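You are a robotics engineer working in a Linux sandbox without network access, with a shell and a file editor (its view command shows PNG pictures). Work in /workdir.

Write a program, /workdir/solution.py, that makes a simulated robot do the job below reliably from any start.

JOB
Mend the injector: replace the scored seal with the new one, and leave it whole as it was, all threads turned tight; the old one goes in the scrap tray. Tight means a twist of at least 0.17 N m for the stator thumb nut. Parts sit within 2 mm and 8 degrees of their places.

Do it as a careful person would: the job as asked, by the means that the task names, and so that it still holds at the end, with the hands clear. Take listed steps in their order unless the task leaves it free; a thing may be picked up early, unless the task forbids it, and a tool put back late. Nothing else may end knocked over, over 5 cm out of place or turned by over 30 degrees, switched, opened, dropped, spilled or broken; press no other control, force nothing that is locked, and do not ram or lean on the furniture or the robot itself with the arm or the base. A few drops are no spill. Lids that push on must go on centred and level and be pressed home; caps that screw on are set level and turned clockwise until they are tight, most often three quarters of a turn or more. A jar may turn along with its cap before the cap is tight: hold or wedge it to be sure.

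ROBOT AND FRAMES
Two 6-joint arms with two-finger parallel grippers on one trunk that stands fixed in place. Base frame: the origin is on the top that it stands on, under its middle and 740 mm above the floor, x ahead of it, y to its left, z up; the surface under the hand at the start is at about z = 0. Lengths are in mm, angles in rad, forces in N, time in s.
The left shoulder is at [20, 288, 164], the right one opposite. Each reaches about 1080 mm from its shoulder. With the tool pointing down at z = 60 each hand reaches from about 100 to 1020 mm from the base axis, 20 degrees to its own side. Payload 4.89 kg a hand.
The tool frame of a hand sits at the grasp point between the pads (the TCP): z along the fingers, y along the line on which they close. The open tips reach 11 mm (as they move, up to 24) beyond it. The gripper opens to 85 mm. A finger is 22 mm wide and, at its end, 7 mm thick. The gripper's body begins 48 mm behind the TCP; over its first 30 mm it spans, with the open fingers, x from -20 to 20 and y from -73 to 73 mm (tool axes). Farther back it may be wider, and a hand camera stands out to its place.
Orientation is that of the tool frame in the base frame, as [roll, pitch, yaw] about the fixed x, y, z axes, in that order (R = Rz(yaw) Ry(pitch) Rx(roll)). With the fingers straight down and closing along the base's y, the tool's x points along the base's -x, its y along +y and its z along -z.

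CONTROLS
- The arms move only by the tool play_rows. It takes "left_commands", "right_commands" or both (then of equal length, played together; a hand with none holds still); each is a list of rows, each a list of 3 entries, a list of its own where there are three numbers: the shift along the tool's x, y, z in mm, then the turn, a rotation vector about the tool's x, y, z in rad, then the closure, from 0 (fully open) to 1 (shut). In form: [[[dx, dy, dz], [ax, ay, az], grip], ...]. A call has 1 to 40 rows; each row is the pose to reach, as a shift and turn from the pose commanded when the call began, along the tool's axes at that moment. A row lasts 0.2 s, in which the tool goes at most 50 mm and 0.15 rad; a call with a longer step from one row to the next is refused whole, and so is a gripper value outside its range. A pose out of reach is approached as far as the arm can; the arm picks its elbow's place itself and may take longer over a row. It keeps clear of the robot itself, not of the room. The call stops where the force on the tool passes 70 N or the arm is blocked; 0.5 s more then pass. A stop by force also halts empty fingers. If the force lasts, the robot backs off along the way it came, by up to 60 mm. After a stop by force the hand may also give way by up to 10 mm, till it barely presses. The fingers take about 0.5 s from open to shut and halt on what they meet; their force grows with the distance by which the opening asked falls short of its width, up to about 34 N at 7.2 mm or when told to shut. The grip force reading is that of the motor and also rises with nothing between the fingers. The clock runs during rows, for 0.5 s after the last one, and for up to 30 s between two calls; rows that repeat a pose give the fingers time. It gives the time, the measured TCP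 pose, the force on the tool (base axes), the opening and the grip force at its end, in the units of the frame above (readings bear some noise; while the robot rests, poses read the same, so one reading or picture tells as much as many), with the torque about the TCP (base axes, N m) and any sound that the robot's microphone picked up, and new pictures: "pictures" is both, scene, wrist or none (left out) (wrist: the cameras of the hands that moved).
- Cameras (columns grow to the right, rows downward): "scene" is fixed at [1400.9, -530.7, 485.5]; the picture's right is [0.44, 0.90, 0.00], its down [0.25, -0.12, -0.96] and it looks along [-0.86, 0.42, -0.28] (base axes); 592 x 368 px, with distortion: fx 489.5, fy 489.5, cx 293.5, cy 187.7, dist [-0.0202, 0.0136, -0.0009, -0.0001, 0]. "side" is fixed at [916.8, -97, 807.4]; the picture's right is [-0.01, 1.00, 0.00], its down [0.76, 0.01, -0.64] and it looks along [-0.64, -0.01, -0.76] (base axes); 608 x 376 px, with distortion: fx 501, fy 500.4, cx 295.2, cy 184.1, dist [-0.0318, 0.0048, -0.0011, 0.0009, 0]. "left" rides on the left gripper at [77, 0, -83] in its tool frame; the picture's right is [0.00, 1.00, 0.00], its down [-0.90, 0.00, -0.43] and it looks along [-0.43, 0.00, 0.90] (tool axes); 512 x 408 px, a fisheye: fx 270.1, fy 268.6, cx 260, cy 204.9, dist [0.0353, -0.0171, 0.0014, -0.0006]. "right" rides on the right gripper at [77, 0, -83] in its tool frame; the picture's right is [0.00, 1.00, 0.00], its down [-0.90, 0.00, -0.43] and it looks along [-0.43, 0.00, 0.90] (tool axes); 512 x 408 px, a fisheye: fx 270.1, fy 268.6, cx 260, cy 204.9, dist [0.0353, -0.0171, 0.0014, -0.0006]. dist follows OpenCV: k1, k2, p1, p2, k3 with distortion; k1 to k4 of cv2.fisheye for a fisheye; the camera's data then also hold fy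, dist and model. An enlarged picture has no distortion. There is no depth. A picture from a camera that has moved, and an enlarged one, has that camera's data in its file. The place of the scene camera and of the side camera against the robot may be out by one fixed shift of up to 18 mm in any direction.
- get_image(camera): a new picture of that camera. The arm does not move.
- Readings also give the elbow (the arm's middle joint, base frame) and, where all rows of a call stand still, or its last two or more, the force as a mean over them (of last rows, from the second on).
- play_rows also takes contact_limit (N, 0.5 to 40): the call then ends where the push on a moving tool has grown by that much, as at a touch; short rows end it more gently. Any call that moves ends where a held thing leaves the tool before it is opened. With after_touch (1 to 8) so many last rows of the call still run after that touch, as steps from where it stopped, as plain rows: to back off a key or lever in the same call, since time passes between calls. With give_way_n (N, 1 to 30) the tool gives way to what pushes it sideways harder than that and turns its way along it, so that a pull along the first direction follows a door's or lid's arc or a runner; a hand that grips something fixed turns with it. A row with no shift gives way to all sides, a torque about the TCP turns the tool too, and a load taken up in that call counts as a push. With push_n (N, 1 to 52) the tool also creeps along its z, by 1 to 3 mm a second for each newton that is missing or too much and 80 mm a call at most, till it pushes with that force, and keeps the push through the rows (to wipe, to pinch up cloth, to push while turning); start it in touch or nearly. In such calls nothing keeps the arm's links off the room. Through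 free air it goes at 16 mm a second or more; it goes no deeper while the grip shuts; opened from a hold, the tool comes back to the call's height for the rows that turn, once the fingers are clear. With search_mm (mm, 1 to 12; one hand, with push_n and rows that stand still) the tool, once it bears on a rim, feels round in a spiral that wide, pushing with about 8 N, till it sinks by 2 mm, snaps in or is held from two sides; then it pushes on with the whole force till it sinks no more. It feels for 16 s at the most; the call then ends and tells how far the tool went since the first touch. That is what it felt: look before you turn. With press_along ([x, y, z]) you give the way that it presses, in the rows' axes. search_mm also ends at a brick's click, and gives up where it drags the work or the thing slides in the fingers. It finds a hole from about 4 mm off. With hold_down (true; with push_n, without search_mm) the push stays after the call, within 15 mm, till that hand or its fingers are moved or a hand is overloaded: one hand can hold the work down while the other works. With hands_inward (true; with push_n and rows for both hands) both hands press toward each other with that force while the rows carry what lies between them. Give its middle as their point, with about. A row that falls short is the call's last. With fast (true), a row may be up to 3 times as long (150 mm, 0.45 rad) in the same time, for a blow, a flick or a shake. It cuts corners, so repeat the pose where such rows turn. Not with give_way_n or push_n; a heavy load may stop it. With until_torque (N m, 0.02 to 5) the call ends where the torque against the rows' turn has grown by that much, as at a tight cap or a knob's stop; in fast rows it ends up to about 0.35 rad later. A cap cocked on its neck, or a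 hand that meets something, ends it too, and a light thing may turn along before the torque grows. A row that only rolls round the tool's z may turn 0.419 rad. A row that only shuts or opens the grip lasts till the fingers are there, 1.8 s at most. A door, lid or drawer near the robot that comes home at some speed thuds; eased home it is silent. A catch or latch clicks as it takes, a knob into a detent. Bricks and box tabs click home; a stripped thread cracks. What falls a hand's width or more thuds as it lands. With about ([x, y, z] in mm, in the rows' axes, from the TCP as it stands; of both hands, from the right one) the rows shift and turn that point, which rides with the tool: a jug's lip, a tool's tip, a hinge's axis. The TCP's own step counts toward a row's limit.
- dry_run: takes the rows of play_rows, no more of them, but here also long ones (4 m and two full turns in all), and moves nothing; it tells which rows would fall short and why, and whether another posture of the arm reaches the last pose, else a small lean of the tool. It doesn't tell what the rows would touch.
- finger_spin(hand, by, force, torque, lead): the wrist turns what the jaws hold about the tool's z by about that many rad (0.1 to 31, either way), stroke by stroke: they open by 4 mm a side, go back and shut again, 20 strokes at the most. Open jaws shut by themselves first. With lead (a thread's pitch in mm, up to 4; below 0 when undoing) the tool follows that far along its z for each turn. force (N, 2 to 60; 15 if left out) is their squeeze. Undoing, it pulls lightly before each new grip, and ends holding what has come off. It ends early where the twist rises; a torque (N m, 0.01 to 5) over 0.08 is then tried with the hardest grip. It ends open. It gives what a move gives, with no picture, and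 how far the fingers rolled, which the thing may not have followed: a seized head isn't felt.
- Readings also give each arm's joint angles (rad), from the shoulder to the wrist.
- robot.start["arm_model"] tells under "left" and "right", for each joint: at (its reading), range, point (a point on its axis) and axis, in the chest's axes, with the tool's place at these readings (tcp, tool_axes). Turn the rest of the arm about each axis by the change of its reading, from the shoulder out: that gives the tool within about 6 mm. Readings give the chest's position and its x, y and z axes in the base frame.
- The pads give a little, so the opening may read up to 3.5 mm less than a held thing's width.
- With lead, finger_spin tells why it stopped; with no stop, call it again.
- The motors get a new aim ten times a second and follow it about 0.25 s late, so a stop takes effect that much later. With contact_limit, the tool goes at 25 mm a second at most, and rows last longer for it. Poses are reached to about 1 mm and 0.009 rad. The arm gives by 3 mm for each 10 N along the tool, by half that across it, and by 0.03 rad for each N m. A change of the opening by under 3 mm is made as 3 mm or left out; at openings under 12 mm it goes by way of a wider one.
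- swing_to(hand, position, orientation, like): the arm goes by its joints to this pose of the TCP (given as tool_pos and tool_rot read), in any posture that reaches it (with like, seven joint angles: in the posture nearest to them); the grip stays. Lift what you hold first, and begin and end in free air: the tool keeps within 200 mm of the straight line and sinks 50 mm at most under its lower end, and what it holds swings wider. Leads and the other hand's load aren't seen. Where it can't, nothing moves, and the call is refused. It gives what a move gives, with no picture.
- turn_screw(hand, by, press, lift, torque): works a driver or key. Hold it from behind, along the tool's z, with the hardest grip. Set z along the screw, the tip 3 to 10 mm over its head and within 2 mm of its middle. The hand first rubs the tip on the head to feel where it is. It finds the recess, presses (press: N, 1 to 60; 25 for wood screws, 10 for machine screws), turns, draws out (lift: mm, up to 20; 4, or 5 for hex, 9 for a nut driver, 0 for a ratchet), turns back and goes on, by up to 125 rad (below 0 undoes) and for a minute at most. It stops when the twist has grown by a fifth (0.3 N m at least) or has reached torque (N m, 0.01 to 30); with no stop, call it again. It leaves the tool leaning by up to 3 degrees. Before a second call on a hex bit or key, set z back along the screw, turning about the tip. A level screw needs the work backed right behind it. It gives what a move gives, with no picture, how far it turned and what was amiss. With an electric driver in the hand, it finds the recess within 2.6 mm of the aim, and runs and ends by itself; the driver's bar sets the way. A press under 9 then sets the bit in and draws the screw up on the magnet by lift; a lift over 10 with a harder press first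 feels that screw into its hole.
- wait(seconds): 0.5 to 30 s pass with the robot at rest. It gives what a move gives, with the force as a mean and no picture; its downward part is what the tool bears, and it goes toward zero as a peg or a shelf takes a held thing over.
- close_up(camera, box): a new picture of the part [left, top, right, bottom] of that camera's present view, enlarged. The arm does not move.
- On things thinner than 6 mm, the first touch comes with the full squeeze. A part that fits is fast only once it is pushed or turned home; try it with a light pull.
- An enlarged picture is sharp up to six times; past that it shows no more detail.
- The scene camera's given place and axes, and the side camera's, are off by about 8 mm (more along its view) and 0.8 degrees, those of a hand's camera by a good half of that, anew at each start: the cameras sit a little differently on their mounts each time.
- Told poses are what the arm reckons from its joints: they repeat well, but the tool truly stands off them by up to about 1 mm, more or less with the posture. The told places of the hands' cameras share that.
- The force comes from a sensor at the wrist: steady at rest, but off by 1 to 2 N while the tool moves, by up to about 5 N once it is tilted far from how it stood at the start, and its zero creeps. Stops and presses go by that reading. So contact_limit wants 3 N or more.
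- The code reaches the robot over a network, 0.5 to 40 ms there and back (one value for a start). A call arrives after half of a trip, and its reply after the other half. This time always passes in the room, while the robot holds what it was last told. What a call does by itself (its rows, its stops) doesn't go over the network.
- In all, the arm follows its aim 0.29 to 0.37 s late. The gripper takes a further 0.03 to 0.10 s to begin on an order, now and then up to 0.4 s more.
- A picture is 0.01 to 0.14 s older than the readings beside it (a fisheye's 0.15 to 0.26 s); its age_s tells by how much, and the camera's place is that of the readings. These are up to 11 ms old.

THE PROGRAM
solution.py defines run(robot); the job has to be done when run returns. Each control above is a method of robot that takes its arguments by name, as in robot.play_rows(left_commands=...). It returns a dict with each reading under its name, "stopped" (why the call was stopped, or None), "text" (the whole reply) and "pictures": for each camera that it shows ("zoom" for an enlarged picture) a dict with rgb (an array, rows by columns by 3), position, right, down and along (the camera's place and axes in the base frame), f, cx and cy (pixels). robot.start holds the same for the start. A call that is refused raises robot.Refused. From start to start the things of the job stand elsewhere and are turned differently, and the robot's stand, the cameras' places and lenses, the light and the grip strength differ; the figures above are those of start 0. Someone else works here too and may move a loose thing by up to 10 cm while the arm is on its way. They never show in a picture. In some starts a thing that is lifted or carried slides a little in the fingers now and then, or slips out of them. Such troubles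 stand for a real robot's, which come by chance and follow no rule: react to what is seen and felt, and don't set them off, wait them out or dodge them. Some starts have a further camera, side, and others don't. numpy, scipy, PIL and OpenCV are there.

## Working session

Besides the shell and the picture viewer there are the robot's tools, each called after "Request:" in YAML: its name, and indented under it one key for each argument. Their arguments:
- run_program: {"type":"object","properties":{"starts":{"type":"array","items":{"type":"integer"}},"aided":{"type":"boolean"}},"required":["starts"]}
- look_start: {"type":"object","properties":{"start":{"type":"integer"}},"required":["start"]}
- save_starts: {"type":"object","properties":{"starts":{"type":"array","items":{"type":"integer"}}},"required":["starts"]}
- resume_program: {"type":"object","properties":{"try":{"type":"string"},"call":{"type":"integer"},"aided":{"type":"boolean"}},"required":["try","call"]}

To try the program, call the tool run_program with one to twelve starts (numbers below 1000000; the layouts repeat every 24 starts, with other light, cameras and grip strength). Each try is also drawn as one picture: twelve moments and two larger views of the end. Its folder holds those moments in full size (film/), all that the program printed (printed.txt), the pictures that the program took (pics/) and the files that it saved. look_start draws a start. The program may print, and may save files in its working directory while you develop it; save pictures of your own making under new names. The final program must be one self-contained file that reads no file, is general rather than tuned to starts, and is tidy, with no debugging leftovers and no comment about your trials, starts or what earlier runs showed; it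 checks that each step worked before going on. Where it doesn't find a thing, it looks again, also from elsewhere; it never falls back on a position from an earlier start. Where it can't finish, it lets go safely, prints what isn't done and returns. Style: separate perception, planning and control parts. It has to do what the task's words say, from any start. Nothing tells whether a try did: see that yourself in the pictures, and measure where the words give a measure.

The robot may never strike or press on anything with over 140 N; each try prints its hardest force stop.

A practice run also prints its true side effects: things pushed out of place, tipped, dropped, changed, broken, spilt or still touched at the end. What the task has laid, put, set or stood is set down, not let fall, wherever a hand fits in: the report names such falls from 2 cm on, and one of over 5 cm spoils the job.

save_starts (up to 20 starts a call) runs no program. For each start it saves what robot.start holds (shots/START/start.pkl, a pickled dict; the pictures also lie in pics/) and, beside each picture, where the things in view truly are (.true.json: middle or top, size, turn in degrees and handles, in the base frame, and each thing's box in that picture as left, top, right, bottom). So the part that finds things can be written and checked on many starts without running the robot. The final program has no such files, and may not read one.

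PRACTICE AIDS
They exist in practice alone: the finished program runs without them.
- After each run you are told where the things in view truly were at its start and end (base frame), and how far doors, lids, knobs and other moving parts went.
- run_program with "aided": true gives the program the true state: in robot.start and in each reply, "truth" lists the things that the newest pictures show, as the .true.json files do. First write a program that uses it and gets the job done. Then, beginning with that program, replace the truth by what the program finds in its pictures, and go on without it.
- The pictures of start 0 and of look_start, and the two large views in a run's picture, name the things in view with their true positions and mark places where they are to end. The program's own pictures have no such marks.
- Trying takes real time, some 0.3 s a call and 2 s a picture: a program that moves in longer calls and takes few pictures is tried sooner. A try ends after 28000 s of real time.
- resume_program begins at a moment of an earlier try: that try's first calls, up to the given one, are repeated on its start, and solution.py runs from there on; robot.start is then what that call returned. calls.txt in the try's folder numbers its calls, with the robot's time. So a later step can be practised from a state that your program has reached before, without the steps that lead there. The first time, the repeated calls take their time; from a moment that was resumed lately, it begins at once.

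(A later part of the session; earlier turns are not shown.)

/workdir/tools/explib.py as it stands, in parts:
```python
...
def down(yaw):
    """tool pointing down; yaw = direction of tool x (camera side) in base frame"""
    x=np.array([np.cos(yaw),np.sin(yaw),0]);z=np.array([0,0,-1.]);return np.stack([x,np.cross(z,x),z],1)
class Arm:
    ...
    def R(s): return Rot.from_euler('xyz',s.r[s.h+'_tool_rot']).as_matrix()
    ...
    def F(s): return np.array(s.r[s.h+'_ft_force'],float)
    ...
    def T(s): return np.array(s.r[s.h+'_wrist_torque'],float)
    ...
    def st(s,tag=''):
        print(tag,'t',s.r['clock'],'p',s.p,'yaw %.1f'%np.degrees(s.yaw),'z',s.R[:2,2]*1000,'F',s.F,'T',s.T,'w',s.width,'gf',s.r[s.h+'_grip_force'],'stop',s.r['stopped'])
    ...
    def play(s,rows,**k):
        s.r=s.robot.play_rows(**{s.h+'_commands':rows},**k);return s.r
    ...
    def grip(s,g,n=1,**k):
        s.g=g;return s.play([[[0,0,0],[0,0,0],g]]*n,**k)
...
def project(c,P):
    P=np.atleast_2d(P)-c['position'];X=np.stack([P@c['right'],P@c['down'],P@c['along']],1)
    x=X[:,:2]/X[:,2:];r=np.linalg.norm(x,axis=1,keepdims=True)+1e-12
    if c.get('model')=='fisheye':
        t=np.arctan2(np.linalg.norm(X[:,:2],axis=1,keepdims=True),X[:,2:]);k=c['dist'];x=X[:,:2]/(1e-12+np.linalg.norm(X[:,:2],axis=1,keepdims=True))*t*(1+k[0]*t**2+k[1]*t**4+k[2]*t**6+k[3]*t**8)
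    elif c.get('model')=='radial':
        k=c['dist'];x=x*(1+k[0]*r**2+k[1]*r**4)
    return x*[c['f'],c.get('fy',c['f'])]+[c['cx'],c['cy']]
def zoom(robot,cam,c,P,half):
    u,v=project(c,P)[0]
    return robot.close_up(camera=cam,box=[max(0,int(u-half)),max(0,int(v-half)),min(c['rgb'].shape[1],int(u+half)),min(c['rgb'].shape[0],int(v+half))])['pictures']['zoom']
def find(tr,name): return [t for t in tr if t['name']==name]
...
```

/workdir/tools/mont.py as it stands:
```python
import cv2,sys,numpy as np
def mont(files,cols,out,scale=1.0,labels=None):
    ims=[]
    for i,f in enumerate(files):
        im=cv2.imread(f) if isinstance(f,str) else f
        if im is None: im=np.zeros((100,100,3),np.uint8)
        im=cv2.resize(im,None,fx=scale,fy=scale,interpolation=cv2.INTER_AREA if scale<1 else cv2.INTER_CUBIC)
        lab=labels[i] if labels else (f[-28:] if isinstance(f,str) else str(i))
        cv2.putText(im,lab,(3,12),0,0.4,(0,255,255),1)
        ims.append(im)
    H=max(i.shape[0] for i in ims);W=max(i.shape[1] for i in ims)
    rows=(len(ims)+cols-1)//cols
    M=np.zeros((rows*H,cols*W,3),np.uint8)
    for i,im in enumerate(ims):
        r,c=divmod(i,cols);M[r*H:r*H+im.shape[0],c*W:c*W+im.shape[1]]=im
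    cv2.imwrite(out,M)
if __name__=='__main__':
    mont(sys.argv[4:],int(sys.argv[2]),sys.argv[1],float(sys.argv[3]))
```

View /workdir/view/a.jpg

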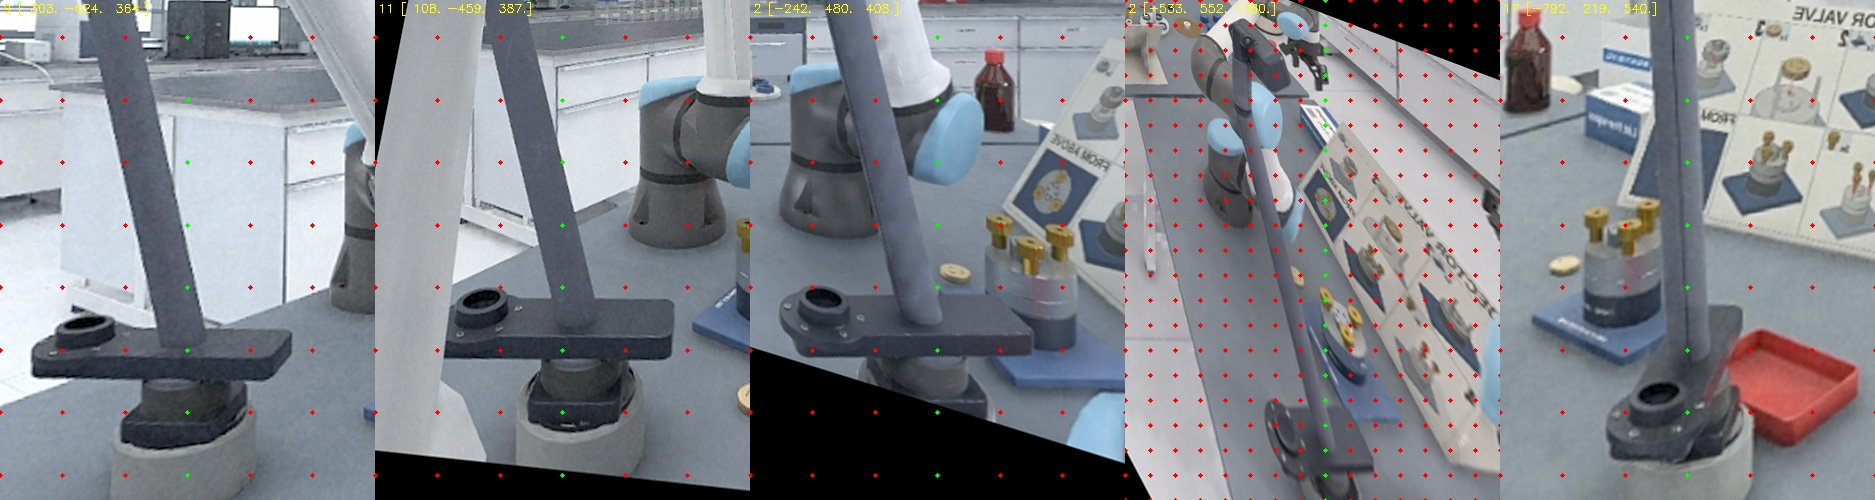

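```bash
cd /workdir
mkdir -p src; cat > /tmp/c.py <<'E'
exec(open('tools/explib.py').read())
import sys;from scipy.optimize import least_squares
from scipy import ndimage as ndi
def sample(c,img,P):
    uv=project(c,P.reshape(-1,3)).reshape(P.shape[:-1]+(2,)).astype(np.float32)
    return cv2.remap(img,uv[...,0],uv[...,1],cv2.INTER_LINEAR,borderMode=cv2.BORDER_REPLICATE)
def rect(c,img,C,z,half,res):
    g=np.arange(-half,half+1e-6,res);X,Y=np.meshgrid(C[0]+g,C[1]+g);return sample(c,img,np.dstack([X,Y,X*0+z])),X,Y
def circ(c,img,xy,z,R):
    for it in range(3):
        a=np.linspace(0,2*np.pi,48,endpoint=False);r=np.arange(R-1.4,R+1.4,.05)
        P=np.dstack([xy[0]+np.cos(a)[:,None]*r,xy[1]+np.sin(a)[:,None]*r,np.full((48,len(r)),z)])
        g=ndi.gaussian_filter1d(sample(c,img,P),3,axis=1,order=1);rr=r[g.argmax(1)]
        A=np.c_[np.cos(a),np.sin(a),np.ones(48)];w=np.ones(48)
        for k in range(8):
            s=np.linalg.lstsq(A*w[:,None],rr*w,rcond=None)[0];e=rr-A@s;w=1/np.sqrt(1+(e/.1)**2)
        xy=xy+s[:2]
    return xy,s[2],np.mean(abs(e)<.2)
for run in sys.argv[1:]:
    data,tr=pickle.load(open(run+'/cal.pkl','rb'));t=find(tr,'valve stator')[0];C=np.array(t['centre']);yaw=np.radians(t['yaw']+90)
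    def model(x,y,yaw,zn=114,zp=100,rp=10,dp=0):
        return np.array([[x+30*np.cos(yaw+k*2*np.pi/3),y+30*np.sin(yaw+k*2*np.pi/3),zn] for k in range(3)]+[[x+rp*np.cos(yaw+dp+np.pi/6+k*np.pi/3),y+rp*np.sin(yaw+dp+np.pi/6+k*np.pi/3),zp] for k in range(6)])
    M=model(C[0],C[1],yaw);obs=[]
    for i,d in enumerate(data):
        c=d['z'];img=c['rgb'][...,0].astype(np.float32)
        sc=0
        for P in M:
            im,X,Y=rect(c,np.log(img+8),P,P[2],14,.25);sc=sc+ndi.gaussian_filter(im,14)-ndi.gaussian_filter(im,6)
        j=np.unravel_index(sc.argmax(),sc.shape);off=np.array([X[j]-P[0],Y[j]-P[1]])
        for k,P in enumerate(M):
            xy,r,q=circ(c,img,P[:2]+off,P[2],3.4 if k<3 else 2.4)
            if q>.7:obs.append((i,k,*project(c,[*xy,P[2]])[0],r))
    obs=np.array(obs);print(len(obs),len(data)*9,'radii',np.median(obs[obs[:,1]<3,4]),np.median(obs[obs[:,1]>=3,4]))
    def cam(c,x):
        A=np.stack([c['right'],c['down'],c['along']],1);B=A@Rot.from_rotvec(x[3:6]/1000).as_matrix()
        return dict(c,position=c['position']+A@x[:3],right=B[:,0],down=B[:,1],along=B[:,2],f=c['f']*(1+x[12]/1000))
    def res(x,ids):
        M=model(x[6],x[7],x[8],114,x[9],x[10],x[11]);o=[]
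        for i in ids:
            m=obs[obs[:,0]==i];c=cam(data[i]['z'],x);P=M[m[:,1].astype(int)]
            o.append((project(c,P)-m[:,2:4])/c['f']*((P-c['position'])@c['along'])[:,None])
        return o
    x0=np.r_[np.zeros(6),C[:2],yaw,100,10,0,0]
    s=least_squares(lambda x:np.concatenate(res(x,range(11))).ravel(),x0);print(s.x,C,np.degrees(s.x[8]-yaw))
    for i,e in enumerate(res(s.x,range(len(data)))):
        d=data[i];c=d['z'];A=np.stack([c['right'],c['down'],c['along']],1)
        if i<24 and run==sys.argv[1] or i<11:print(i,'mean',e.mean(0),'sd %.3f'%e.std(0).mean(),'told-cmd',d['p']-d['cmd'][0],(Rot.from_matrix(d['R']@d['cmd'][1].T).as_rotvec()*1000).round(1),'cam in tool',d['R'].T@(c['position']-d['p']))
E
python3 /tmp/c.py runs/009_start0 runs/009_start20
```

```text
223 306 radii 3.637243207037885 2.7954434897680915
[   3.26   -0.14   16.82   14.71    1.87    6.32  317.41 -104.26    4.06   99.39   10.66   -0.    -54.07] [ 317. -105.   81.] 0.42809816682918644
0 mean [-0.13  0.01] sd 0.079 told-cmd [ 0.3 -0.7 -0.2] [ 2.6  0.  -1.4] cam in tool [ 76.98   0.72 -82.95]
1 mean [-0.5  -0.21] sd 0.058 told-cmd [ 0.34 -0.62 -0.5 ] [ 0.4  0.5 -5.4] cam in tool [ 76.84   0.58 -83.  ]
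2 mean [-0.1   0.44] sd 0.041 told-cmd [-0.1 -0.5  0. ] [-3.6 -2.  -5.6] cam in tool [ 76.84   0.47 -82.76]
3 mean [ 0.35 -0.23] sd 0.077 told-cmd [ 0.5 -0.3  0.3] [-3.6  0.  -1.6] cam in tool [ 76.8    0.48 -83.  ]
4 mean [-0.06  0.06] sd 0.028 told-cmd [ 0.4 -0.3  0.1] [-2.8 -1.1  0.4] cam in tool [ 76.93   0.46 -82.63]
5 mean [ 0.2 -0.5] sd 0.070 told-cmd [ 0.59 -0.65  0.4 ] [ 0.9 -1.3  1.4] cam in tool [ 76.87   0.64 -82.6 ]
6 mean [ 0.36 -0.14] sd 0.107 told-cmd [ 0.2 -0.2 -0.1] [-4.2 -2.   0.4] cam in tool [ 76.89   0.66 -82.93]
7 mean [0.06 0.48] sd 0.069 told-cmd [ 0.57 -0.47 -0.7 ] [-1.6 -1.   1.4] cam in tool [ 77.05   0.57 -82.88]
8 mean [-0.06  0.19] sd 0.112 told-cmd [-0.1 -0.3  0. ] [-0.3 -2.1 -3.6] cam in tool [ 77.07   0.94 -82.75]
9 mean [-0.1   0.26] sd 0.086 told-cmd [ 0.75 -0.16  0.2 ] [-0.  -4.  -2.6] cam in tool [ 76.84   0.96 -82.69]
10 mean [-0.03 -0.34] sd 0.048 told-cmd [ 0.6 -1.1 -0.4] [1.7 3.7 2.4] cam in tool [ 77.01   0.53 -82.55]
11 mean [-0.08  0.12] sd 0.015 told-cmd [ 0.6 -1.1 -0.3] [-0.3  3.6  1.4] cam in tool [ 76.94   0.56 -82.7 ]
12 mean [-0.26 -0.05] sd 0.015 told-cmd [ 0.6 -0.2 -0.2] [-0.3  3.6  1.4] cam in tool [ 76.71   0.94 -82.4 ]
13 mean [-0.18  0.01] sd 0.014 told-cmd [ 0.2 -0.2 -0.2] [-0.3  3.6  1.4] cam in tool [ 76.71   0.94 -82.4 ]
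14 mean [-0.17  0.  ] sd 0.014 told-cmd [-0.  -0.2 -0.2] [-0.3  3.6  1.4] cam in tool [ 76.72   0.84 -82.4 ]
15 mean [-0.23  0.02] sd 0.016 told-cmd [ 0.6 -0.8 -0.5] [-0.3  3.6  1.4] cam in tool [ 77.11   0.97 -82.9 ]
16 mean [-0.23  0.06] sd 0.084 told-cmd [ 0.8 -0.8 -0.5] [-0.3  3.6  1.4] cam in tool [ 77.11   0.97 -82.9 ]
17 mean [-0.49 -0.08] sd 0.015 told-cmd [ 0.2 -0.3 -0.5] [-0.3  3.6  1.4] cam in tool [ 76.9    1.15 -82.9 ]
18 mean [-0.43 -0.04] sd 0.015 told-cmd [ 0.5 -0.3 -0.6] [-0.3  3.6  1.4] cam in tool [ 76.9    1.15 -82.9 ]
19 mean [-0.43 -0.08] sd 0.015 told-cmd [ 0.8 -0.3 -0.6] [-0.3  3.6  1.4] cam in tool [ 76.9    1.15 -83.  ]
20 mean [-0.44 -0.02] sd 0.054 told-cmd [ 0.8 -0.6 -0.6] [-0.3  3.6  1.4] cam in tool [ 76.9    1.15 -82.9 ]
21 mean [-0.44 -0.04] sd 0.013 told-cmd [ 0.8 -0.9 -0.6] [-0.3  3.6  1.4] cam in tool [ 76.9    1.15 -82.9 ]
22 mean [0.06 0.11] sd 0.016 told-cmd [ 0.2 -0.6 -0.5] [-0.3  3.6  1.4] cam in tool [ 76.85   0.35 -82.7 ]
23 mean [0.03 0.1 ] sd 0.015 told-cmd [ 0.2 -0.9 -0.5] [-0.3  3.6  1.4] cam in tool [ 76.85   0.45 -82.7 ]
306 306 radii 3.5340836139321965 2.666947960361285
[  -6.42    1.91   11.18   10.03   -2.15    3.26  279.09 -121.93    0.11   99.56   10.61    0.    -36.95] [ 279. -123.   81.] 0.042345975667487545
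0 mean [ 0.02 -0.1 ] sd 0.082 told-cmd [0.4 0.  0. ] [-4.1  1.2 -1.4] cam in tool [ 76.87   0.81 -82.89]
1 mean [-0.22  0.15] sd 0.090 told-cmd [0.64 0.88 0.  ] [ 2.  -2.3  4.6] cam in tool [ 76.93   0.72 -82.63]
2 mean [0.19 0.15] sd 0.067 told-cmd [ 0.6  0.1 -0.6] [ 3.6 -4.   3.6] cam in tool [ 76.87   0.68 -82.91]
3 mean [-0.17 -0.1 ] sd 0.085 told-cmd [ 1.   0.5 -0.2] [ 1.6 -2.   5.6] cam in tool [ 76.93   0.86 -82.75]
4 mean [-0.03 -0.06] sd 0.069 told-cmd [ 1.1  0.  -0.1] [ 0.3 -4.1  1.4] cam in tool [ 76.95   0.61 -82.95]
5 mean [ 0.13 -0.12] sd 0.083 told-cmd [ 0.29  0.95 -0.2 ] [ 1.9 -3.   5.4] cam in tool [ 76.97   0.58 -82.7 ]
6 mean [0.07 0.05] sd 0.078 told-cmd [ 0.4 -0.1 -0.8] [-2.1  0.3  1.4] cam in tool [ 77.13   0.85 -82.95]
7 mean [ 0.13 -0.1 ] sd 0.080 told-cmd [ 0.47 -0.27 -0.7 ] [-0.2 -0.5  3.4] cam in tool [ 77.13   0.64 -82.7 ]
8 mean [0.01 0.36] sd 0.082 told-cmd [0.3 0.5 0.1] [-1.9  1.8  1.4] cam in tool [ 77.05   0.64 -82.75]
9 mean [ 0.15 -0.12] sd 0.080 told-cmd [ 0.95  0.24 -0.2 ] [-1.6 -0.2  3.4] cam in tool [ 76.54   0.6  -82.8 ]
10 mean [-0.26 -0.11] sd 0.077 told-cmd [ 0.5 -0.2 -0.4] [-0.   0.6  2.4] cam in tool [ 76.95   0.78 -82.9 ]
```

```bash
cd /workdir
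cat > tools/explib2.py <<'E'
from scipy.optimize import least_squares
from scipy import ndimage as ndi
def sample(c,img,P):
    uv=project(c,P.reshape(-1,3)).reshape(P.shape[:-1]+(2,)).astype(np.float32)
    return cv2.remap(img,uv[...,0],uv[...,1],cv2.INTER_LINEAR,borderMode=cv2.BORDER_REPLICATE)
def rect(c,img,C,z,half,res):
    g=np.arange(-half,half+1e-6,res);X,Y=np.meshgrid(C[0]+g,C[1]+g);return sample(c,img,np.dstack([X,Y,X*0+z])),X,Y
def circ(c,img,xy,z,R):
    for it in range(3):
        a=np.linspace(0,2*np.pi,48,endpoint=False);r=np.arange(R-1.4,R+1.4,.05)
        P=np.dstack([xy[0]+np.cos(a)[:,None]*r,xy[1]+np.sin(a)[:,None]*r,np.full((48,len(r)),z)])
        g=ndi.gaussian_filter1d(sample(c,img,P),3,axis=1,order=1);rr=r[g.argmax(1)]
        A=np.c_[np.cos(a),np.sin(a),np.ones(48)];w=np.ones(48)
        for k in range(8):
            s=np.linalg.lstsq(A*w[:,None],rr*w,rcond=None)[0];e=rr-A@s;w=1/np.sqrt(1+(e/.1)**2)
        xy=xy+s[:2]
    return xy,s[2],np.mean(abs(e)<.2)
def model(x,y,yaw):
    return np.array([[x+30*np.cos(yaw+k*2*np.pi/3),y+30*np.sin(yaw+k*2*np.pi/3),114] for k in range(3)]+[[x+10.6*np.cos(yaw+np.pi/6+k*np.pi/3),y+10.6*np.sin(yaw+np.pi/6+k*np.pi/3),100] for k in range(6)])
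def fix(c,x):
    A=np.stack([c['right'],c['down'],c['along']],1);B=A@Rot.from_rotvec(np.array(x[3:6])/1000).as_matrix()
    return dict(c,position=c['position']+A@x[:3],right=B[:,0],down=B[:,1],along=B[:,2])
class Hand(Arm):
    def __init__(s,robot,h):
        Arm.__init__(s,robot,h);s.cp=s.p;s.cR=s.R;s.data=[];s.x=np.zeros(6)
        s.lens=robot.get_image(camera=h)['pictures'][h]
    def heading(s): return -s.q[0] if s.h=='left' else s.q[0]
    def roll(s): return s.q[6]*(1 if s.h=='left' else -1)
    def move(s,p=None,dyaw=0,w=None,v=40,hold=0,**k):
        p=s.cp if p is None else np.array(p,float)
        if w is not None:s.g=1-w/85
        y0=np.arctan2(s.cR[1,0],s.cR[0,0]);d=p-s.cp
        n=max(1,int(np.ceil(max(np.linalg.norm(d)/v,abs(dyaw)/.135))))
        rows=[[list(s.cR.T@d*(i+1)/n),list(Rot.from_matrix(s.cR.T@down(y0+dyaw*(i+1)/n)).as_rotvec()),s.g] for i in range(n)]
        s.play(rows+rows[-1:]*hold,**k)
        if s.r['stopped']:
            s.st('STOP');u=d/np.linalg.norm(d);p=s.cp+u*(u@(s.p-s.cp))
        s.cp=p;s.cR=down(y0+dyaw)
    def to(s,p,yaw,**k):
        y0=np.arctan2(s.cR[1,0],s.cR[0,0]);d=(yaw-y0+s.roll()+np.pi)%(2*np.pi)-np.pi-s.roll()
        if abs(d)>3: s.move((s.cp+p)/2,d/2);d/=2
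        s.move(p,d,**k)
    def jaw(s,w): s.grip(1-w/85)
    def shot(s,tag,P,half):
        c=dict(s.lens);R=s.R
        c.update(position=s.p+R@[77,0,-83],right=R@[0,1,0],down=R@[-.9,0,-.43],along=R@[-.43,0,.9]);c=fix(c,s.x)
        u,v=project(c,P)[0]
        r=s.robot.close_up(camera=s.h,box=[max(0,int(u-half)),max(0,int(v-half)),min(512,int(u+half)),min(408,int(v+half))])
        s.data.append(dict(tag=tag,P=np.array(P),cp=s.cp,p=s.p,R=s.R,q=s.q,z=r['pictures']['zoom'],truth=r.get('truth'),x=s.x));return r['pictures']['zoom']
    def save(s): pickle.dump(s.data,open('data.pkl','wb'))
    def truth(s,name):
        r=s.robot.get_image(camera=s.h);print('   truth',[(t['name'][:6],t['centre'],t['yaw'],t['tilt']) for t in r.get('truth',[]) if name in t['name']])
def calibrate(pics,C,yaw):
    x=np.r_[np.zeros(6),C[:2],yaw]
    for it in range(3):
        M=model(*x[6:]);obs=[]
        for i,c0 in enumerate(pics):
            c=fix(c0,x);img=c['rgb'][...,0].astype(np.float32);sc=0
            for P in M:
                im,X,Y=rect(c,np.log(img+8),P,P[2],14 if it==0 else 6,.25);sc=sc+ndi.gaussian_filter(im,14)-ndi.gaussian_filter(im,6)
            j=np.unravel_index(sc.argmax(),sc.shape);off=np.array([X[j]-P[0],Y[j]-P[1]])
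            for k,P in enumerate(M):
                xy,r,q=circ(c,img,P[:2]+off,P[2],3.4 if k<3 else 2.6)
                if q>.7:obs.append((i,k,project(c,[*xy,P[2]])[0]))
        f=lambda x:np.concatenate([(project(fix(pics[i],x),model(*x[6:])[k])[0]-uv)/pics[i]['f']*150 for i,k,uv in obs]+[x[:6]*.02])
        r=least_squares(f,x,loss='soft_l1',f_scale=.4);x=r.x;print('cal',x,len(obs),r.fun.std())
    return x
E
cat > exp.py <<'E'
def run(robot):
    tr=robot.start['truth'];t0=time.time()
    t=find(tr,'valve stator')[0];C=np.array(t['centre']);yaw=np.radians(t['yaw']+90)
    S=np.array(find(tr,'new seal')[0]['centre']);T=np.array(find(tr,'scrap')[0]['top'])
    spots=[(330,20),(385,0),(440,-25),(430,-115)] if C[0]>300 else [(170,-20),(370,10),(370,70),(390,-70)]
    b=Hand(robot,'right');b.move([400,-520,400],-0.4)
    a=Hand(robot,'left')
    try:
        a.move([C[0],C[1],330]);pics=[]
        for y,off,z in ((0.9,0,160),(0,-35,200),(-1,0,150),(-2,-35,200),(-2.8,0,150),(-1.5,20,150)):
            a.to(np.array([C[0],C[1],z])+down(np.pi+y)[:,0]*off,np.pi+y,hold=2);pics.append(a.shot('cal',[C[0],C[1],107],85))
        x=calibrate(pics,C,yaw);a.x=x[:6];C=x[6:8];yaw=x[8];N=model(*x[6:])[:3]
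        for k in range(3):
            a.move([*N[k,:2],160],w=36);a.move([*N[k,:2],126.5],v=5,contact_limit=6,hold=2);a.st('at nut')
            a.shot('atnut',N[k],60)
            total=0;cur=a.roll();up=0;go,gc=1-34/85,1-20/85
            for i in range(12):
                back=-2.85-cur;rows=[];dz=up-(0.9 if i else 0)
                if i: rows+=[[[0,0,dz],[0,0,0],gc],[[0,0,dz],[0,0,0],go]]
                else: go=a.g
                n=int(np.ceil(abs(back)/.415));rows+=[[[0,0,dz],[0,0,-back*(j+1)/n],go] for j in range(n)]
                rows+=[[[0,0,dz],[0,0,-back],gc]]
                rows+=[[[0,0,dz],[0,0,-back-5.7*(j+1)/14],gc] for j in range(14)]
                up=2.5;rows+=[[[0,0,dz-up],[0,0,-back-5.7],gc]]*3
                a.play(rows);a.g=gc;go=1-34/85;cur=2.85;a.cp=a.cp+[0,0,up-dz];a.cR=a.cR@Rot.from_rotvec([0,0,-back-5.7]).as_matrix();a.st('stroke %d'%i)
                if a.r['stopped']:return
                if a.F[2]>-2.5:break
            a.move(a.cp+[0,0,12],v=4,contact_limit=6);a.move([*a.cp[:2],175],-2,hold=2);a.shot('heldnut',a.p-[0,0,20],50);a.truth('nut')
            a.move([*spots[k],175],-.8);a.move([*spots[k],50]);a.move([*spots[k],35],v=1.5,contact_limit=3);a.st('set')
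            a.jaw(40);a.move([*spots[k],90],hold=2);a.shot('nut',[*spots[k],25],50);a.move([*spots[k],170]);print('real',time.time()-t0)
        a.to([*C,150],np.pi-1,hold=2,w=46);a.shot('stator',[*C,95],85)
        ys=[yaw+k*np.pi/3 for k in range(6)];y=min(ys,key=lambda y:abs(np.angle(np.exp(1j*(y-a.yaw)))))
        a.to([*C,135],y,hold=2);a.shot('stator',[*C,95],100)
        for cam in ('scene','side'): zoom(robot,cam,robot.start['pictures'][cam],[*C,80],30)
    finally: a.save()
E
cat tools/explib.py tools/explib2.py exp.py > solution.py
```

```text
(no output)
```

Request:
run_program:
  starts: [0,20]
  aided: true

```text
start 0: the program ran to its end; ended at 245 s after 85 calls; force stops 0; side effects: iv leaflet is still touched; picture: runs/010_start0/film.png
truly, at the start (base frame, mm): new seal middle [217.0, 36.0, 4.0], turned 21.0 degrees; valve stator middle [317.0, -105.0, 81.0], turned 142.0 degrees; stator thumb nut middle [299.0, -128.0, 99.0], turned 142.0 degrees; stator thumb nut middle [347.0, -109.0, 99.0], turned 142.0 degrees; stator thumb nut middle [306.0, -77.0, 99.0], turned 142.0 degrees; scrap top [497.0, -231.0, 4.0], turned 142.0 degrees; leaflet middle [242.0, -275.0, 133.0], turned 131.0 degrees; scrap tray middle [497.0, -231.0, 13.0], turned 142.0 degrees; injector body middle [317.0, -105.0, 49.0], turned 142.0 degrees
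truly, at the end (base frame, mm): new seal middle [217.0, 36.0, 4.0], turned 21.0 degrees; valve stator middle [317.0, -104.0, 81.0], turned 142.0 degrees; stator thumb nut middle [331.0, 19.0, 15.0], turned 95.0 degrees; stator thumb nut middle [386.0, -1.0, 15.0], turned 101.0 degrees; stator thumb nut middle [440.0, -26.0, 15.0], turned 96.0 degrees; scrap top [497.0, -231.0, 4.0], turned 142.0 degrees; injector body middle [317.0, -104.0, 49.0], turned 142.0 degrees; leaflet middle [251.0, -270.0, 138.0], turned 131.0 degrees; scrap tray middle [497.0, -231.0, 13.0], turned 142.0 degrees; amber bottle middle [394.0, -658.0, 50.0], turned 133.0 degrees
9.6 stop None
   truth [('stator', [331.0, 19.0, 15.0], 95.0, 0), ('stator', [348.0, -109.0, 148.0], 147.0, 0), ('stator', [306.0, -77.0, 99.0], 142.0, 0)]
STOP t 164.1 p [385.   -0.4  42.5] yaw 134.6 z [1.13 1.12] F [0.1 0.6 0.8] T [-0.08  0.01  0.  ] w 24.0 gf 19.0 stop stopped in row 7 (left hand): the force on the tool changed by as much as was asked; the commanded pose now lies on the row's line, as far along as the tool got
set t 164.1 p [385.   -0.4  42.5] yaw 134.6 z [1.13 1.12] F [0.1 0.6 0.8] T [-0.08  0.01  0.  ] w 24.0 gf 19.0 stop stopped in row 7 (left hand): the force on the tool changed by as much as was asked; the commanded pose now lies on the row's line, as far along as the tool got
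real 380.68811893463135
at nut t 171.2 p [306.  -76.9 126.5] yaw 134.6 z [ 2.54 -0.31] F [0.7 0.5 0.6] T [-0.05  0.09  0.02] w 36.0 gf 0.1 stop None
stroke 0 t 177.8 p [306.3 -76.7 127. ] yaw -66.6 z [-1.46 -0.63] F [ 0.7  0.4 -6.3] T [-0.05  0.12  0.  ] w 23.2 gf 17.2 stop None
stroke 1 t 186.0 p [306.1 -76.7 128.2] yaw -66.5 z [-2.89 -2.35] F [ 1.4  0.8 -6.3] T [-0.16  0.05 -0.01] w 23.2 gf 18.9 stop None
stroke 2 t 194.2 p [306.2 -77.  129.1] yaw -66.7 z [-0.67 -2.47] F [ 0.7 -0.3 -6.3] T [0.02 0.02 0.02] w 23.7 gf 19.8 stop None
stroke 3 t 202.4 p [306.3 -77.3 130.1] yaw -66.6 z [-0.82  2.91] F [ 0.5  0.3 -6.5] T [-0.14  0.02  0.02] w 23.7 gf 19.0 stop None
stroke 4 t 210.6 p [306.2 -77.2 130.9] yaw -66.4 z [ 1.34 -1.6 ] F [ 0.7  0.1 -6.1] T [-0.07  0.08 -0.02] w 24.0 gf 18.9 stop None
stroke 5 t 219.0 p [306.3 -77.2 131.8] yaw -66.3 z [-0.26  2.07] F [ 0.3 -0.7 -5.7] T [-0.12  0.01 -0.01] w 24.0 gf 19.4 stop None
stroke 6 t 227.4 p [306.1 -77.  134. ] yaw -66.5 z [1.46 0.63] F [ 0.2  0.8 -0.9] T [-0.11  0.02 -0.02] w 23.7 gf 19.2 stop None
   truth [('stator', [331.0, 19.0, 15.0], 95.0, 0), ('stator', [386.0, -1.0, 15.0], 101.0, 0), ('stator', [307.0, -78.0, 148.0], 142.0, 0)]
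STOP t 238.0 p [439.9 -25.3  42.4] yaw 133.0 z [ 1.8  -1.06] F [-0.1  0.1  0.1] T [ 0.03 -0.02  0.02] w 23.7 gf 18.5 stop stopped in row 7 (left hand): the force on the tool changed by as much as was asked; the commanded pose now lies on the row's line, as far along as the tool got
set t 238.0 p [439.9 -25.3  42.4] yaw 133.0 z [ 1.8  -1.06] F [-0.1  0.1  0.1] T [ 0.03 -0.02  0.02] w 23.7 gf 18.5 stop stopped in row 7 (left hand): the force on the tool changed by as much as was asked; the commanded pose now lies on the row's line, as far along as the tool got
real 493.5808939933777

start 20: the program ran to its end; ended at 197 s after 79 calls; force stops 0; side effects: iv nut is still touched; picture: runs/010_start20/film.png
truly, at the start (base frame, mm): new seal middle [397.0, -155.0, 4.0], turned -135.0 degrees; valve stator middle [279.0, -123.0, 81.0], turned -84.0 degrees; stator thumb nut middle [309.0, -119.0, 99.0], turned -84.0 degrees; stator thumb nut middle [261.0, -98.0, 99.0], turned -84.0 degrees; stator thumb nut middle [267.0, -150.0, 99.0], turned -84.0 degrees; scrap top [246.0, 95.0, 4.0], turned -84.0 degrees; leaflet middle [617.0, 7.0, 133.0], turned -88.0 degrees; amber bottle middle [624.0, 316.0, 50.0], turned -93.0 degrees; lint free wipes box middle [714.0, -529.0, 35.0], turned -77.0 degrees
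truly, at the end (base frame, mm): new seal middle [397.0, -155.0, 4.0], turned -135.0 degrees; valve stator middle [279.0, -123.0, 81.0], turned -84.0 degrees; stator thumb nut middle [170.0, -20.0, 15.0], turned -123.0 degrees; stator thumb nut middle [370.0, 10.0, 15.0], turned -117.0 degrees; stator thumb nut middle [267.0, -150.0, 100.0], turned -154.0 degrees; scrap top [246.0, 95.0, 4.0], turned -84.0 degrees; injector body middle [279.0, -123.0, 49.0], turned -84.0 degrees; scrap tray middle [246.0, 95.0, 13.0], turned -84.0 degrees; leaflet middle [617.0, 7.0, 133.0], turned -88.0 degrees
2 -0.03 -0.03] w 23.2 gf 18.4 stop None
stroke 2 t 120.7 p [261.6 -97.9 129. ] yaw -71.7 z [0.56 0.19] F [-0.1 -0.9 -5.4] T [ 0.03 -0.08 -0.05] w 23.5 gf 19.2 stop None
stroke 3 t 128.9 p [261.6 -97.9 129.8] yaw -71.8 z [-2.14  1.4 ] F [ 0.  -0.8 -5.4] T [ 0.04 -0.07 -0.02] w 23.5 gf 19.7 stop None
stroke 4 t 137.2 p [261.6 -98.  131. ] yaw -71.9 z [-2.14  1.41] F [ 0.1 -0.7 -2.5] T [ 0.05 -0.08 -0.03] w 24.0 gf 19.8 stop None
stroke 5 t 145.4 p [261.7 -98.1 132.3] yaw -72.0 z [-2.75  3.31] F [ 0.3 -0.2 -2.6] T [ 0.   -0.06 -0.03] w 24.0 gf 19.6 stop None
stroke 6 t 153.7 p [261.6 -97.8 134.1] yaw -71.9 z [2.48 3.97] F [ 0.   0.  -0.8] T [ 0.01 -0.01 -0.01] w 24.0 gf 19.2 stop None
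   truth [('stator', [170.0, -20.0, 15.0], -123.0, 0), ('stator', [261.0, -98.0, 148.0], -71.0, 0), ('stator', [267.0, -150.0, 99.0], -84.0, 0)]
STOP t 164.5 p [370.4  10.2  42.6] yaw 127.9 z [ 3.71 -2.18] F [-0.2  0.1  0.7] T [-0.01 -0.03 -0.02] w 24.0 gf 19.9 stop stopped in row 8 (left hand): the force on the tool changed by as much as was asked; the commanded pose now lies on the row's line, as far along as the tool got
set t 164.5 p [370.4  10.2  42.6] yaw 127.9 z [ 3.71 -2.18] F [-0.2  0.1  0.7] T [-0.01 -0.03 -0.02] w 24.0 gf 19.9 stop stopped in row 8 (left hand): the force on the tool changed by as much as was asked; the commanded pose now lies on the row's line, as far along as the tool got
real 228.75102853775024
at nut t 172.2 p [ 267.3 -149.1  126.5] yaw 127.9 z [-1.7   1.21] F [-0.3  0.2  0.5] T [-0.02 -0.07 -0.02] w 35.9 gf 0.1 stop None
stroke 0 t 178.9 p [ 267.2 -149.4  127.3] yaw -73.8 z [-2.37  2.44] F [-0.3 -0.3 -2.2] T [-0.01 -0.06 -0.03] w 23.2 gf 19.7 stop None
STOP t 179.9 p [ 267.  -149.3  128.9] yaw -73.8 z [-2.92  4.36] F [-1.   2.4  2.4] T [ 0.05  0.02 -0.02] w 23.2 gf 19.7 stop stopped in row 2 (left hand): the force on the tool changed by as much as was asked; the commanded pose now lies on the row's line, as far along as the tool got
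STOP t 181.9 p [ 267.6 -149.6  148.9] yaw -125.7 z [ 1.29 -0.93] F [-0.3  0.6 -0.3] T [-0.1  -0.05 -0.02] w 20.8 gf 0.1 stop stopped in row 7 (left hand): the held thing left the tool; the commanded pose is now the measured one
   truth [('stator', [170.0, -20.0, 15.0], -123.0, 0), ('stator', [370.0, 10.0, 15.0], -117.0, 0), ('stator', [267.0, -150.0, 100.0], -154.0, 0)]
set t 188.2 p [119.   42.4  35. ] yaw -171.5 z [-1.74 -1.87] F [-0.4  0.4  0.3] T [-0.05 -0.06 -0.04] w 20.8 gf 0.0 stop None
real 260.60660696029663
```

```bash
cd /workdir; cut -c1-150 runs/010_start20/printed.txt | head -22; echo; cut -c1-150 runs/010_start0/printed.txt | head -13; ls runs/010_start0 runs/010_start0/film; tail -3 runs/010_start0/calls.txt;  python3 tools/mont.py view/a.jpg 4 0.8 $(ls runs/010_start0/pics/*zoom.png | tail -7) $(ls runs/010_start0/film/* | tail -1)
```

```text
cal [  -8.72   -0.54    6.99   -7.7    12.71    0.95  279.02 -121.97    0.11] 54 0.14344349854451946
cal [  -8.72   -0.54    6.99   -7.7    12.71    0.95  279.02 -121.97    0.11] 54 0.14404068309671383
cal [  -8.7    -0.54    6.99   -7.69   12.63    1.    279.02 -121.97    0.11] 54 0.14407046226522038
at nut t 23.7 p [ 309.6 -118.2  126.1] yaw 94.1 z [ 0.73 -1.95] F [ 0.1 -0.3  0.7] T [ 0.04  0.   -0.01] w 36.5 gf 0.1 stop None
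stroke 0 t 29.8 p [ 309.2 -118.8  127. ] yaw -68.7 z [-2.42 -0.94] F [ 0.1 -0.4 -5.9] T [-0.04 -0.03 -0.05] w 23.5 gf 20.1 stop None
stroke 1 t 38.0 p [ 309.  -118.8  128.1] yaw -68.9 z [-1.27  1.65] F [ 0.  -0.9 -2.7] T [ 0.1  -0.03 -0.03] w 23.5 gf 19.8 stop None
stroke 2 t 46.3 p [ 309.  -118.9  129. ] yaw -68.7 z [-2.21  1.28] F [ 0.2 -1.1 -2.8] T [ 0.13  0.01 -0.01] w 24.0 gf 19.5 stop None
stroke 3 t 54.6 p [ 309. -119.  130.] yaw -68.9 z [-0.34  2.01] F [-0.7 -0.3 -3. ] T [ 0.03 -0.1  -0.02] w 24.0 gf 19.3 stop None
stroke 4 t 62.8 p [ 308.9 -119.   130.9] yaw -68.7 z [0.03 4.31] F [ 0.  -0.7 -2.5] T [ 0.03 -0.01 -0.02] w 24.0 gf 19.3 stop None
stroke 5 t 71.1 p [ 309.  -118.8  131.8] yaw -69.0 z [-1.85  0.36] F [ 0.5 -0.4 -2.9] T [-0.03  0.03 -0.03] w 23.5 gf 19.0 stop None
stroke 6 t 79.4 p [ 309.1 -118.3  133.7] yaw -68.7 z [0.39 3.37] F [-0.4 -0.6 -0.1] T [ 0.01 -0.04 -0.01] w 23.2 gf 19.3 stop None
   truth [('stator', [308.0, -119.0, 147.0], -77.0, 0), ('stator', [261.0, -98.0, 99.0], -84.0, 0), ('stator', [267.0, -150.0, 99.0], -84.0, 0)]
STOP t 90.1 p [170.4 -20.   42.6] yaw 131.1 z [1.39 3.87] F [-0.2  0.   0.7] T [ 0.01 -0.03 -0.01] w 23.2 gf 19.2 stop stopped in row 7 (left hand): t
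set t 90.1 p [170.4 -20.   42.6] yaw 131.1 z [1.39 3.87] F [-0.2  0.   0.7] T [ 0.01 -0.03 -0.01] w 23.2 gf 19.2 stop stopped in row 7 (left hand): th
real 113.1302604675293
at nut t 97.6 p [261.8 -97.5 126.3] yaw 131.1 z [2.71 2.36] F [ 0.2 -0.2  0.6] T [ 0.02  0.01 -0.01] w 35.6 gf 0.0 stop None
stroke 0 t 104.1 p [261.6 -97.8 127.5] yaw -71.7 z [-2.46  2.35] F [ 0.1 -0.6 -5.6] T [-0.01 -0.06 -0.01] w 23.2 gf 19.5 stop None
stroke 1 t 112.4 p [261.6 -97.6 128.3] yaw -71.8 z [0.89 2.4 ] F [ 0.  -0.9 -5.3] T [ 0.02 -0.03 -0.03] w 23.2 gf 18.4 stop None
stroke 2 t 120.7 p [261.6 -97.9 129. ] yaw -71.7 z [0.56 0.19] F [-0.1 -0.9 -5.4] T [ 0.03 -0.08 -0.05] w 23.5 gf 19.2 stop None
stroke 3 t 128.9 p [261.6 -97.9 129.8] yaw -71.8 z [-2.14  1.4 ] F [ 0.  -0.8 -5.4] T [ 0.04 -0.07 -0.02] w 23.5 gf 19.7 stop None
stroke 4 t 137.2 p [261.6 -98.  131. ] yaw -71.9 z [-2.14  1.41] F [ 0.1 -0.7 -2.5] T [ 0.05 -0.08 -0.03] w 24.0 gf 19.8 stop None
stroke 5 t 145.4 p [261.7 -98.1 132.3] yaw -72.0 z [-2.75  3.31] F [ 0.3 -0.2 -2.6] T [ 0.   -0.06 -0.03] w 24.0 gf 19.6 stop None

cal [   3.5    -1.87   10.04    0.29   -1.18    6.83  317.47 -104.19    4.05] 41 0.08003628416008368
cal [   3.43   -1.13   10.25    4.87   -0.83    6.98  317.45 -104.16    4.05] 53 0.09568459921704321
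cal [   3.43   -1.14   10.25    4.84   -0.84    6.97  317.45 -104.16    4.05] 53 0.0959245967251251
at nut t 24.4 p [ 299.3 -128.6  126.4] yaw 94.1 z [1.59 0.11] F [0.2 0.2 0.5] T [-0.01  0.03  0.  ] w 36.0 gf 0.0 stop None
stroke 0 t 30.5 p [ 299.1 -128.7  127.1] yaw -70.4 z [-3.38 -1.2 ] F [ 0.4 -0.2 -6. ] T [0.01 0.   0.03] w 23.2 gf 17.0 stop None
stroke 1 t 38.7 p [ 299.4 -128.8  128. ] yaw -70.4 z [-2.17  1.35] F [ 1.3 -0.2 -6.6] T [-0.13  0.17  0.03] w 23.2 gf 18.5 stop None
stroke 2 t 46.9 p [ 299.2 -128.6  128.9] yaw -70.2 z [-2.52  2.28] F [ 0.5 -0.5 -6.2] T [-0.08  0.02  0.  ] w 23.7 gf 19.4 stop None
stroke 3 t 55.1 p [ 299.  -128.9  129.6] yaw -70.4 z [-3.38 -1.2 ] F [ 0.7 -0.6 -5.8] T [0.02 0.03 0.02] w 23.7 gf 19.1 stop None
stroke 4 t 63.3 p [ 299.3 -128.8  130.9] yaw -70.3 z [-2.71 -3.09] F [ 0.9 -0.3 -6. ] T [-0.07  0.04  0.04] w 24.0 gf 19.3 stop None
stroke 5 t 71.5 p [ 299.2 -128.8  131.3] yaw -70.3 z [-2.51  2.29] F [ 1.   0.3 -5.7] T [-0.16  0.09  0.02] w 24.0 gf 19.5 stop None
stroke 6 t 79.9 p [ 298.8 -128.8  134.2] yaw -70.6 z [-2.72 -3.08] F [ 0.2  0.6 -1.2] T [-0.07  0.03 -0.02] w 24.0 gf 19.1 stop None
   truth [('stator', [300.0, -129.0, 148.0], 142.0, 1), ('stator', [347.0, -109.0, 99.0], 142.0, 0), ('stator', [306.0, -77.0, 99.0], 142.0, 0)]
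STOP t 90.4 p [330.4  19.6  42.4] yaw 129.0 z [-1.24 -1.  ] F [-0.1  0.8  1.3] T [-0.07 -0.03  0.02] w 24.0 gf 19.3 stop stopped in row 7 (left hand):
runs/010_start0:
calls.txt
data.pkl
film
film.png
pics
printed.txt
solution.py

runs/010_start0/film:
00_0s.png
01_12s.png
02_39s.png
03_55s.png
04_80s.png
05_90s.png
06_112s.png
07_129s.png
08_154s.png
09_171s.png
10_219s.png
11_245s.png
83 244.7 s close_up
84 244.8 s close_up
85 244.8 s close_up
```

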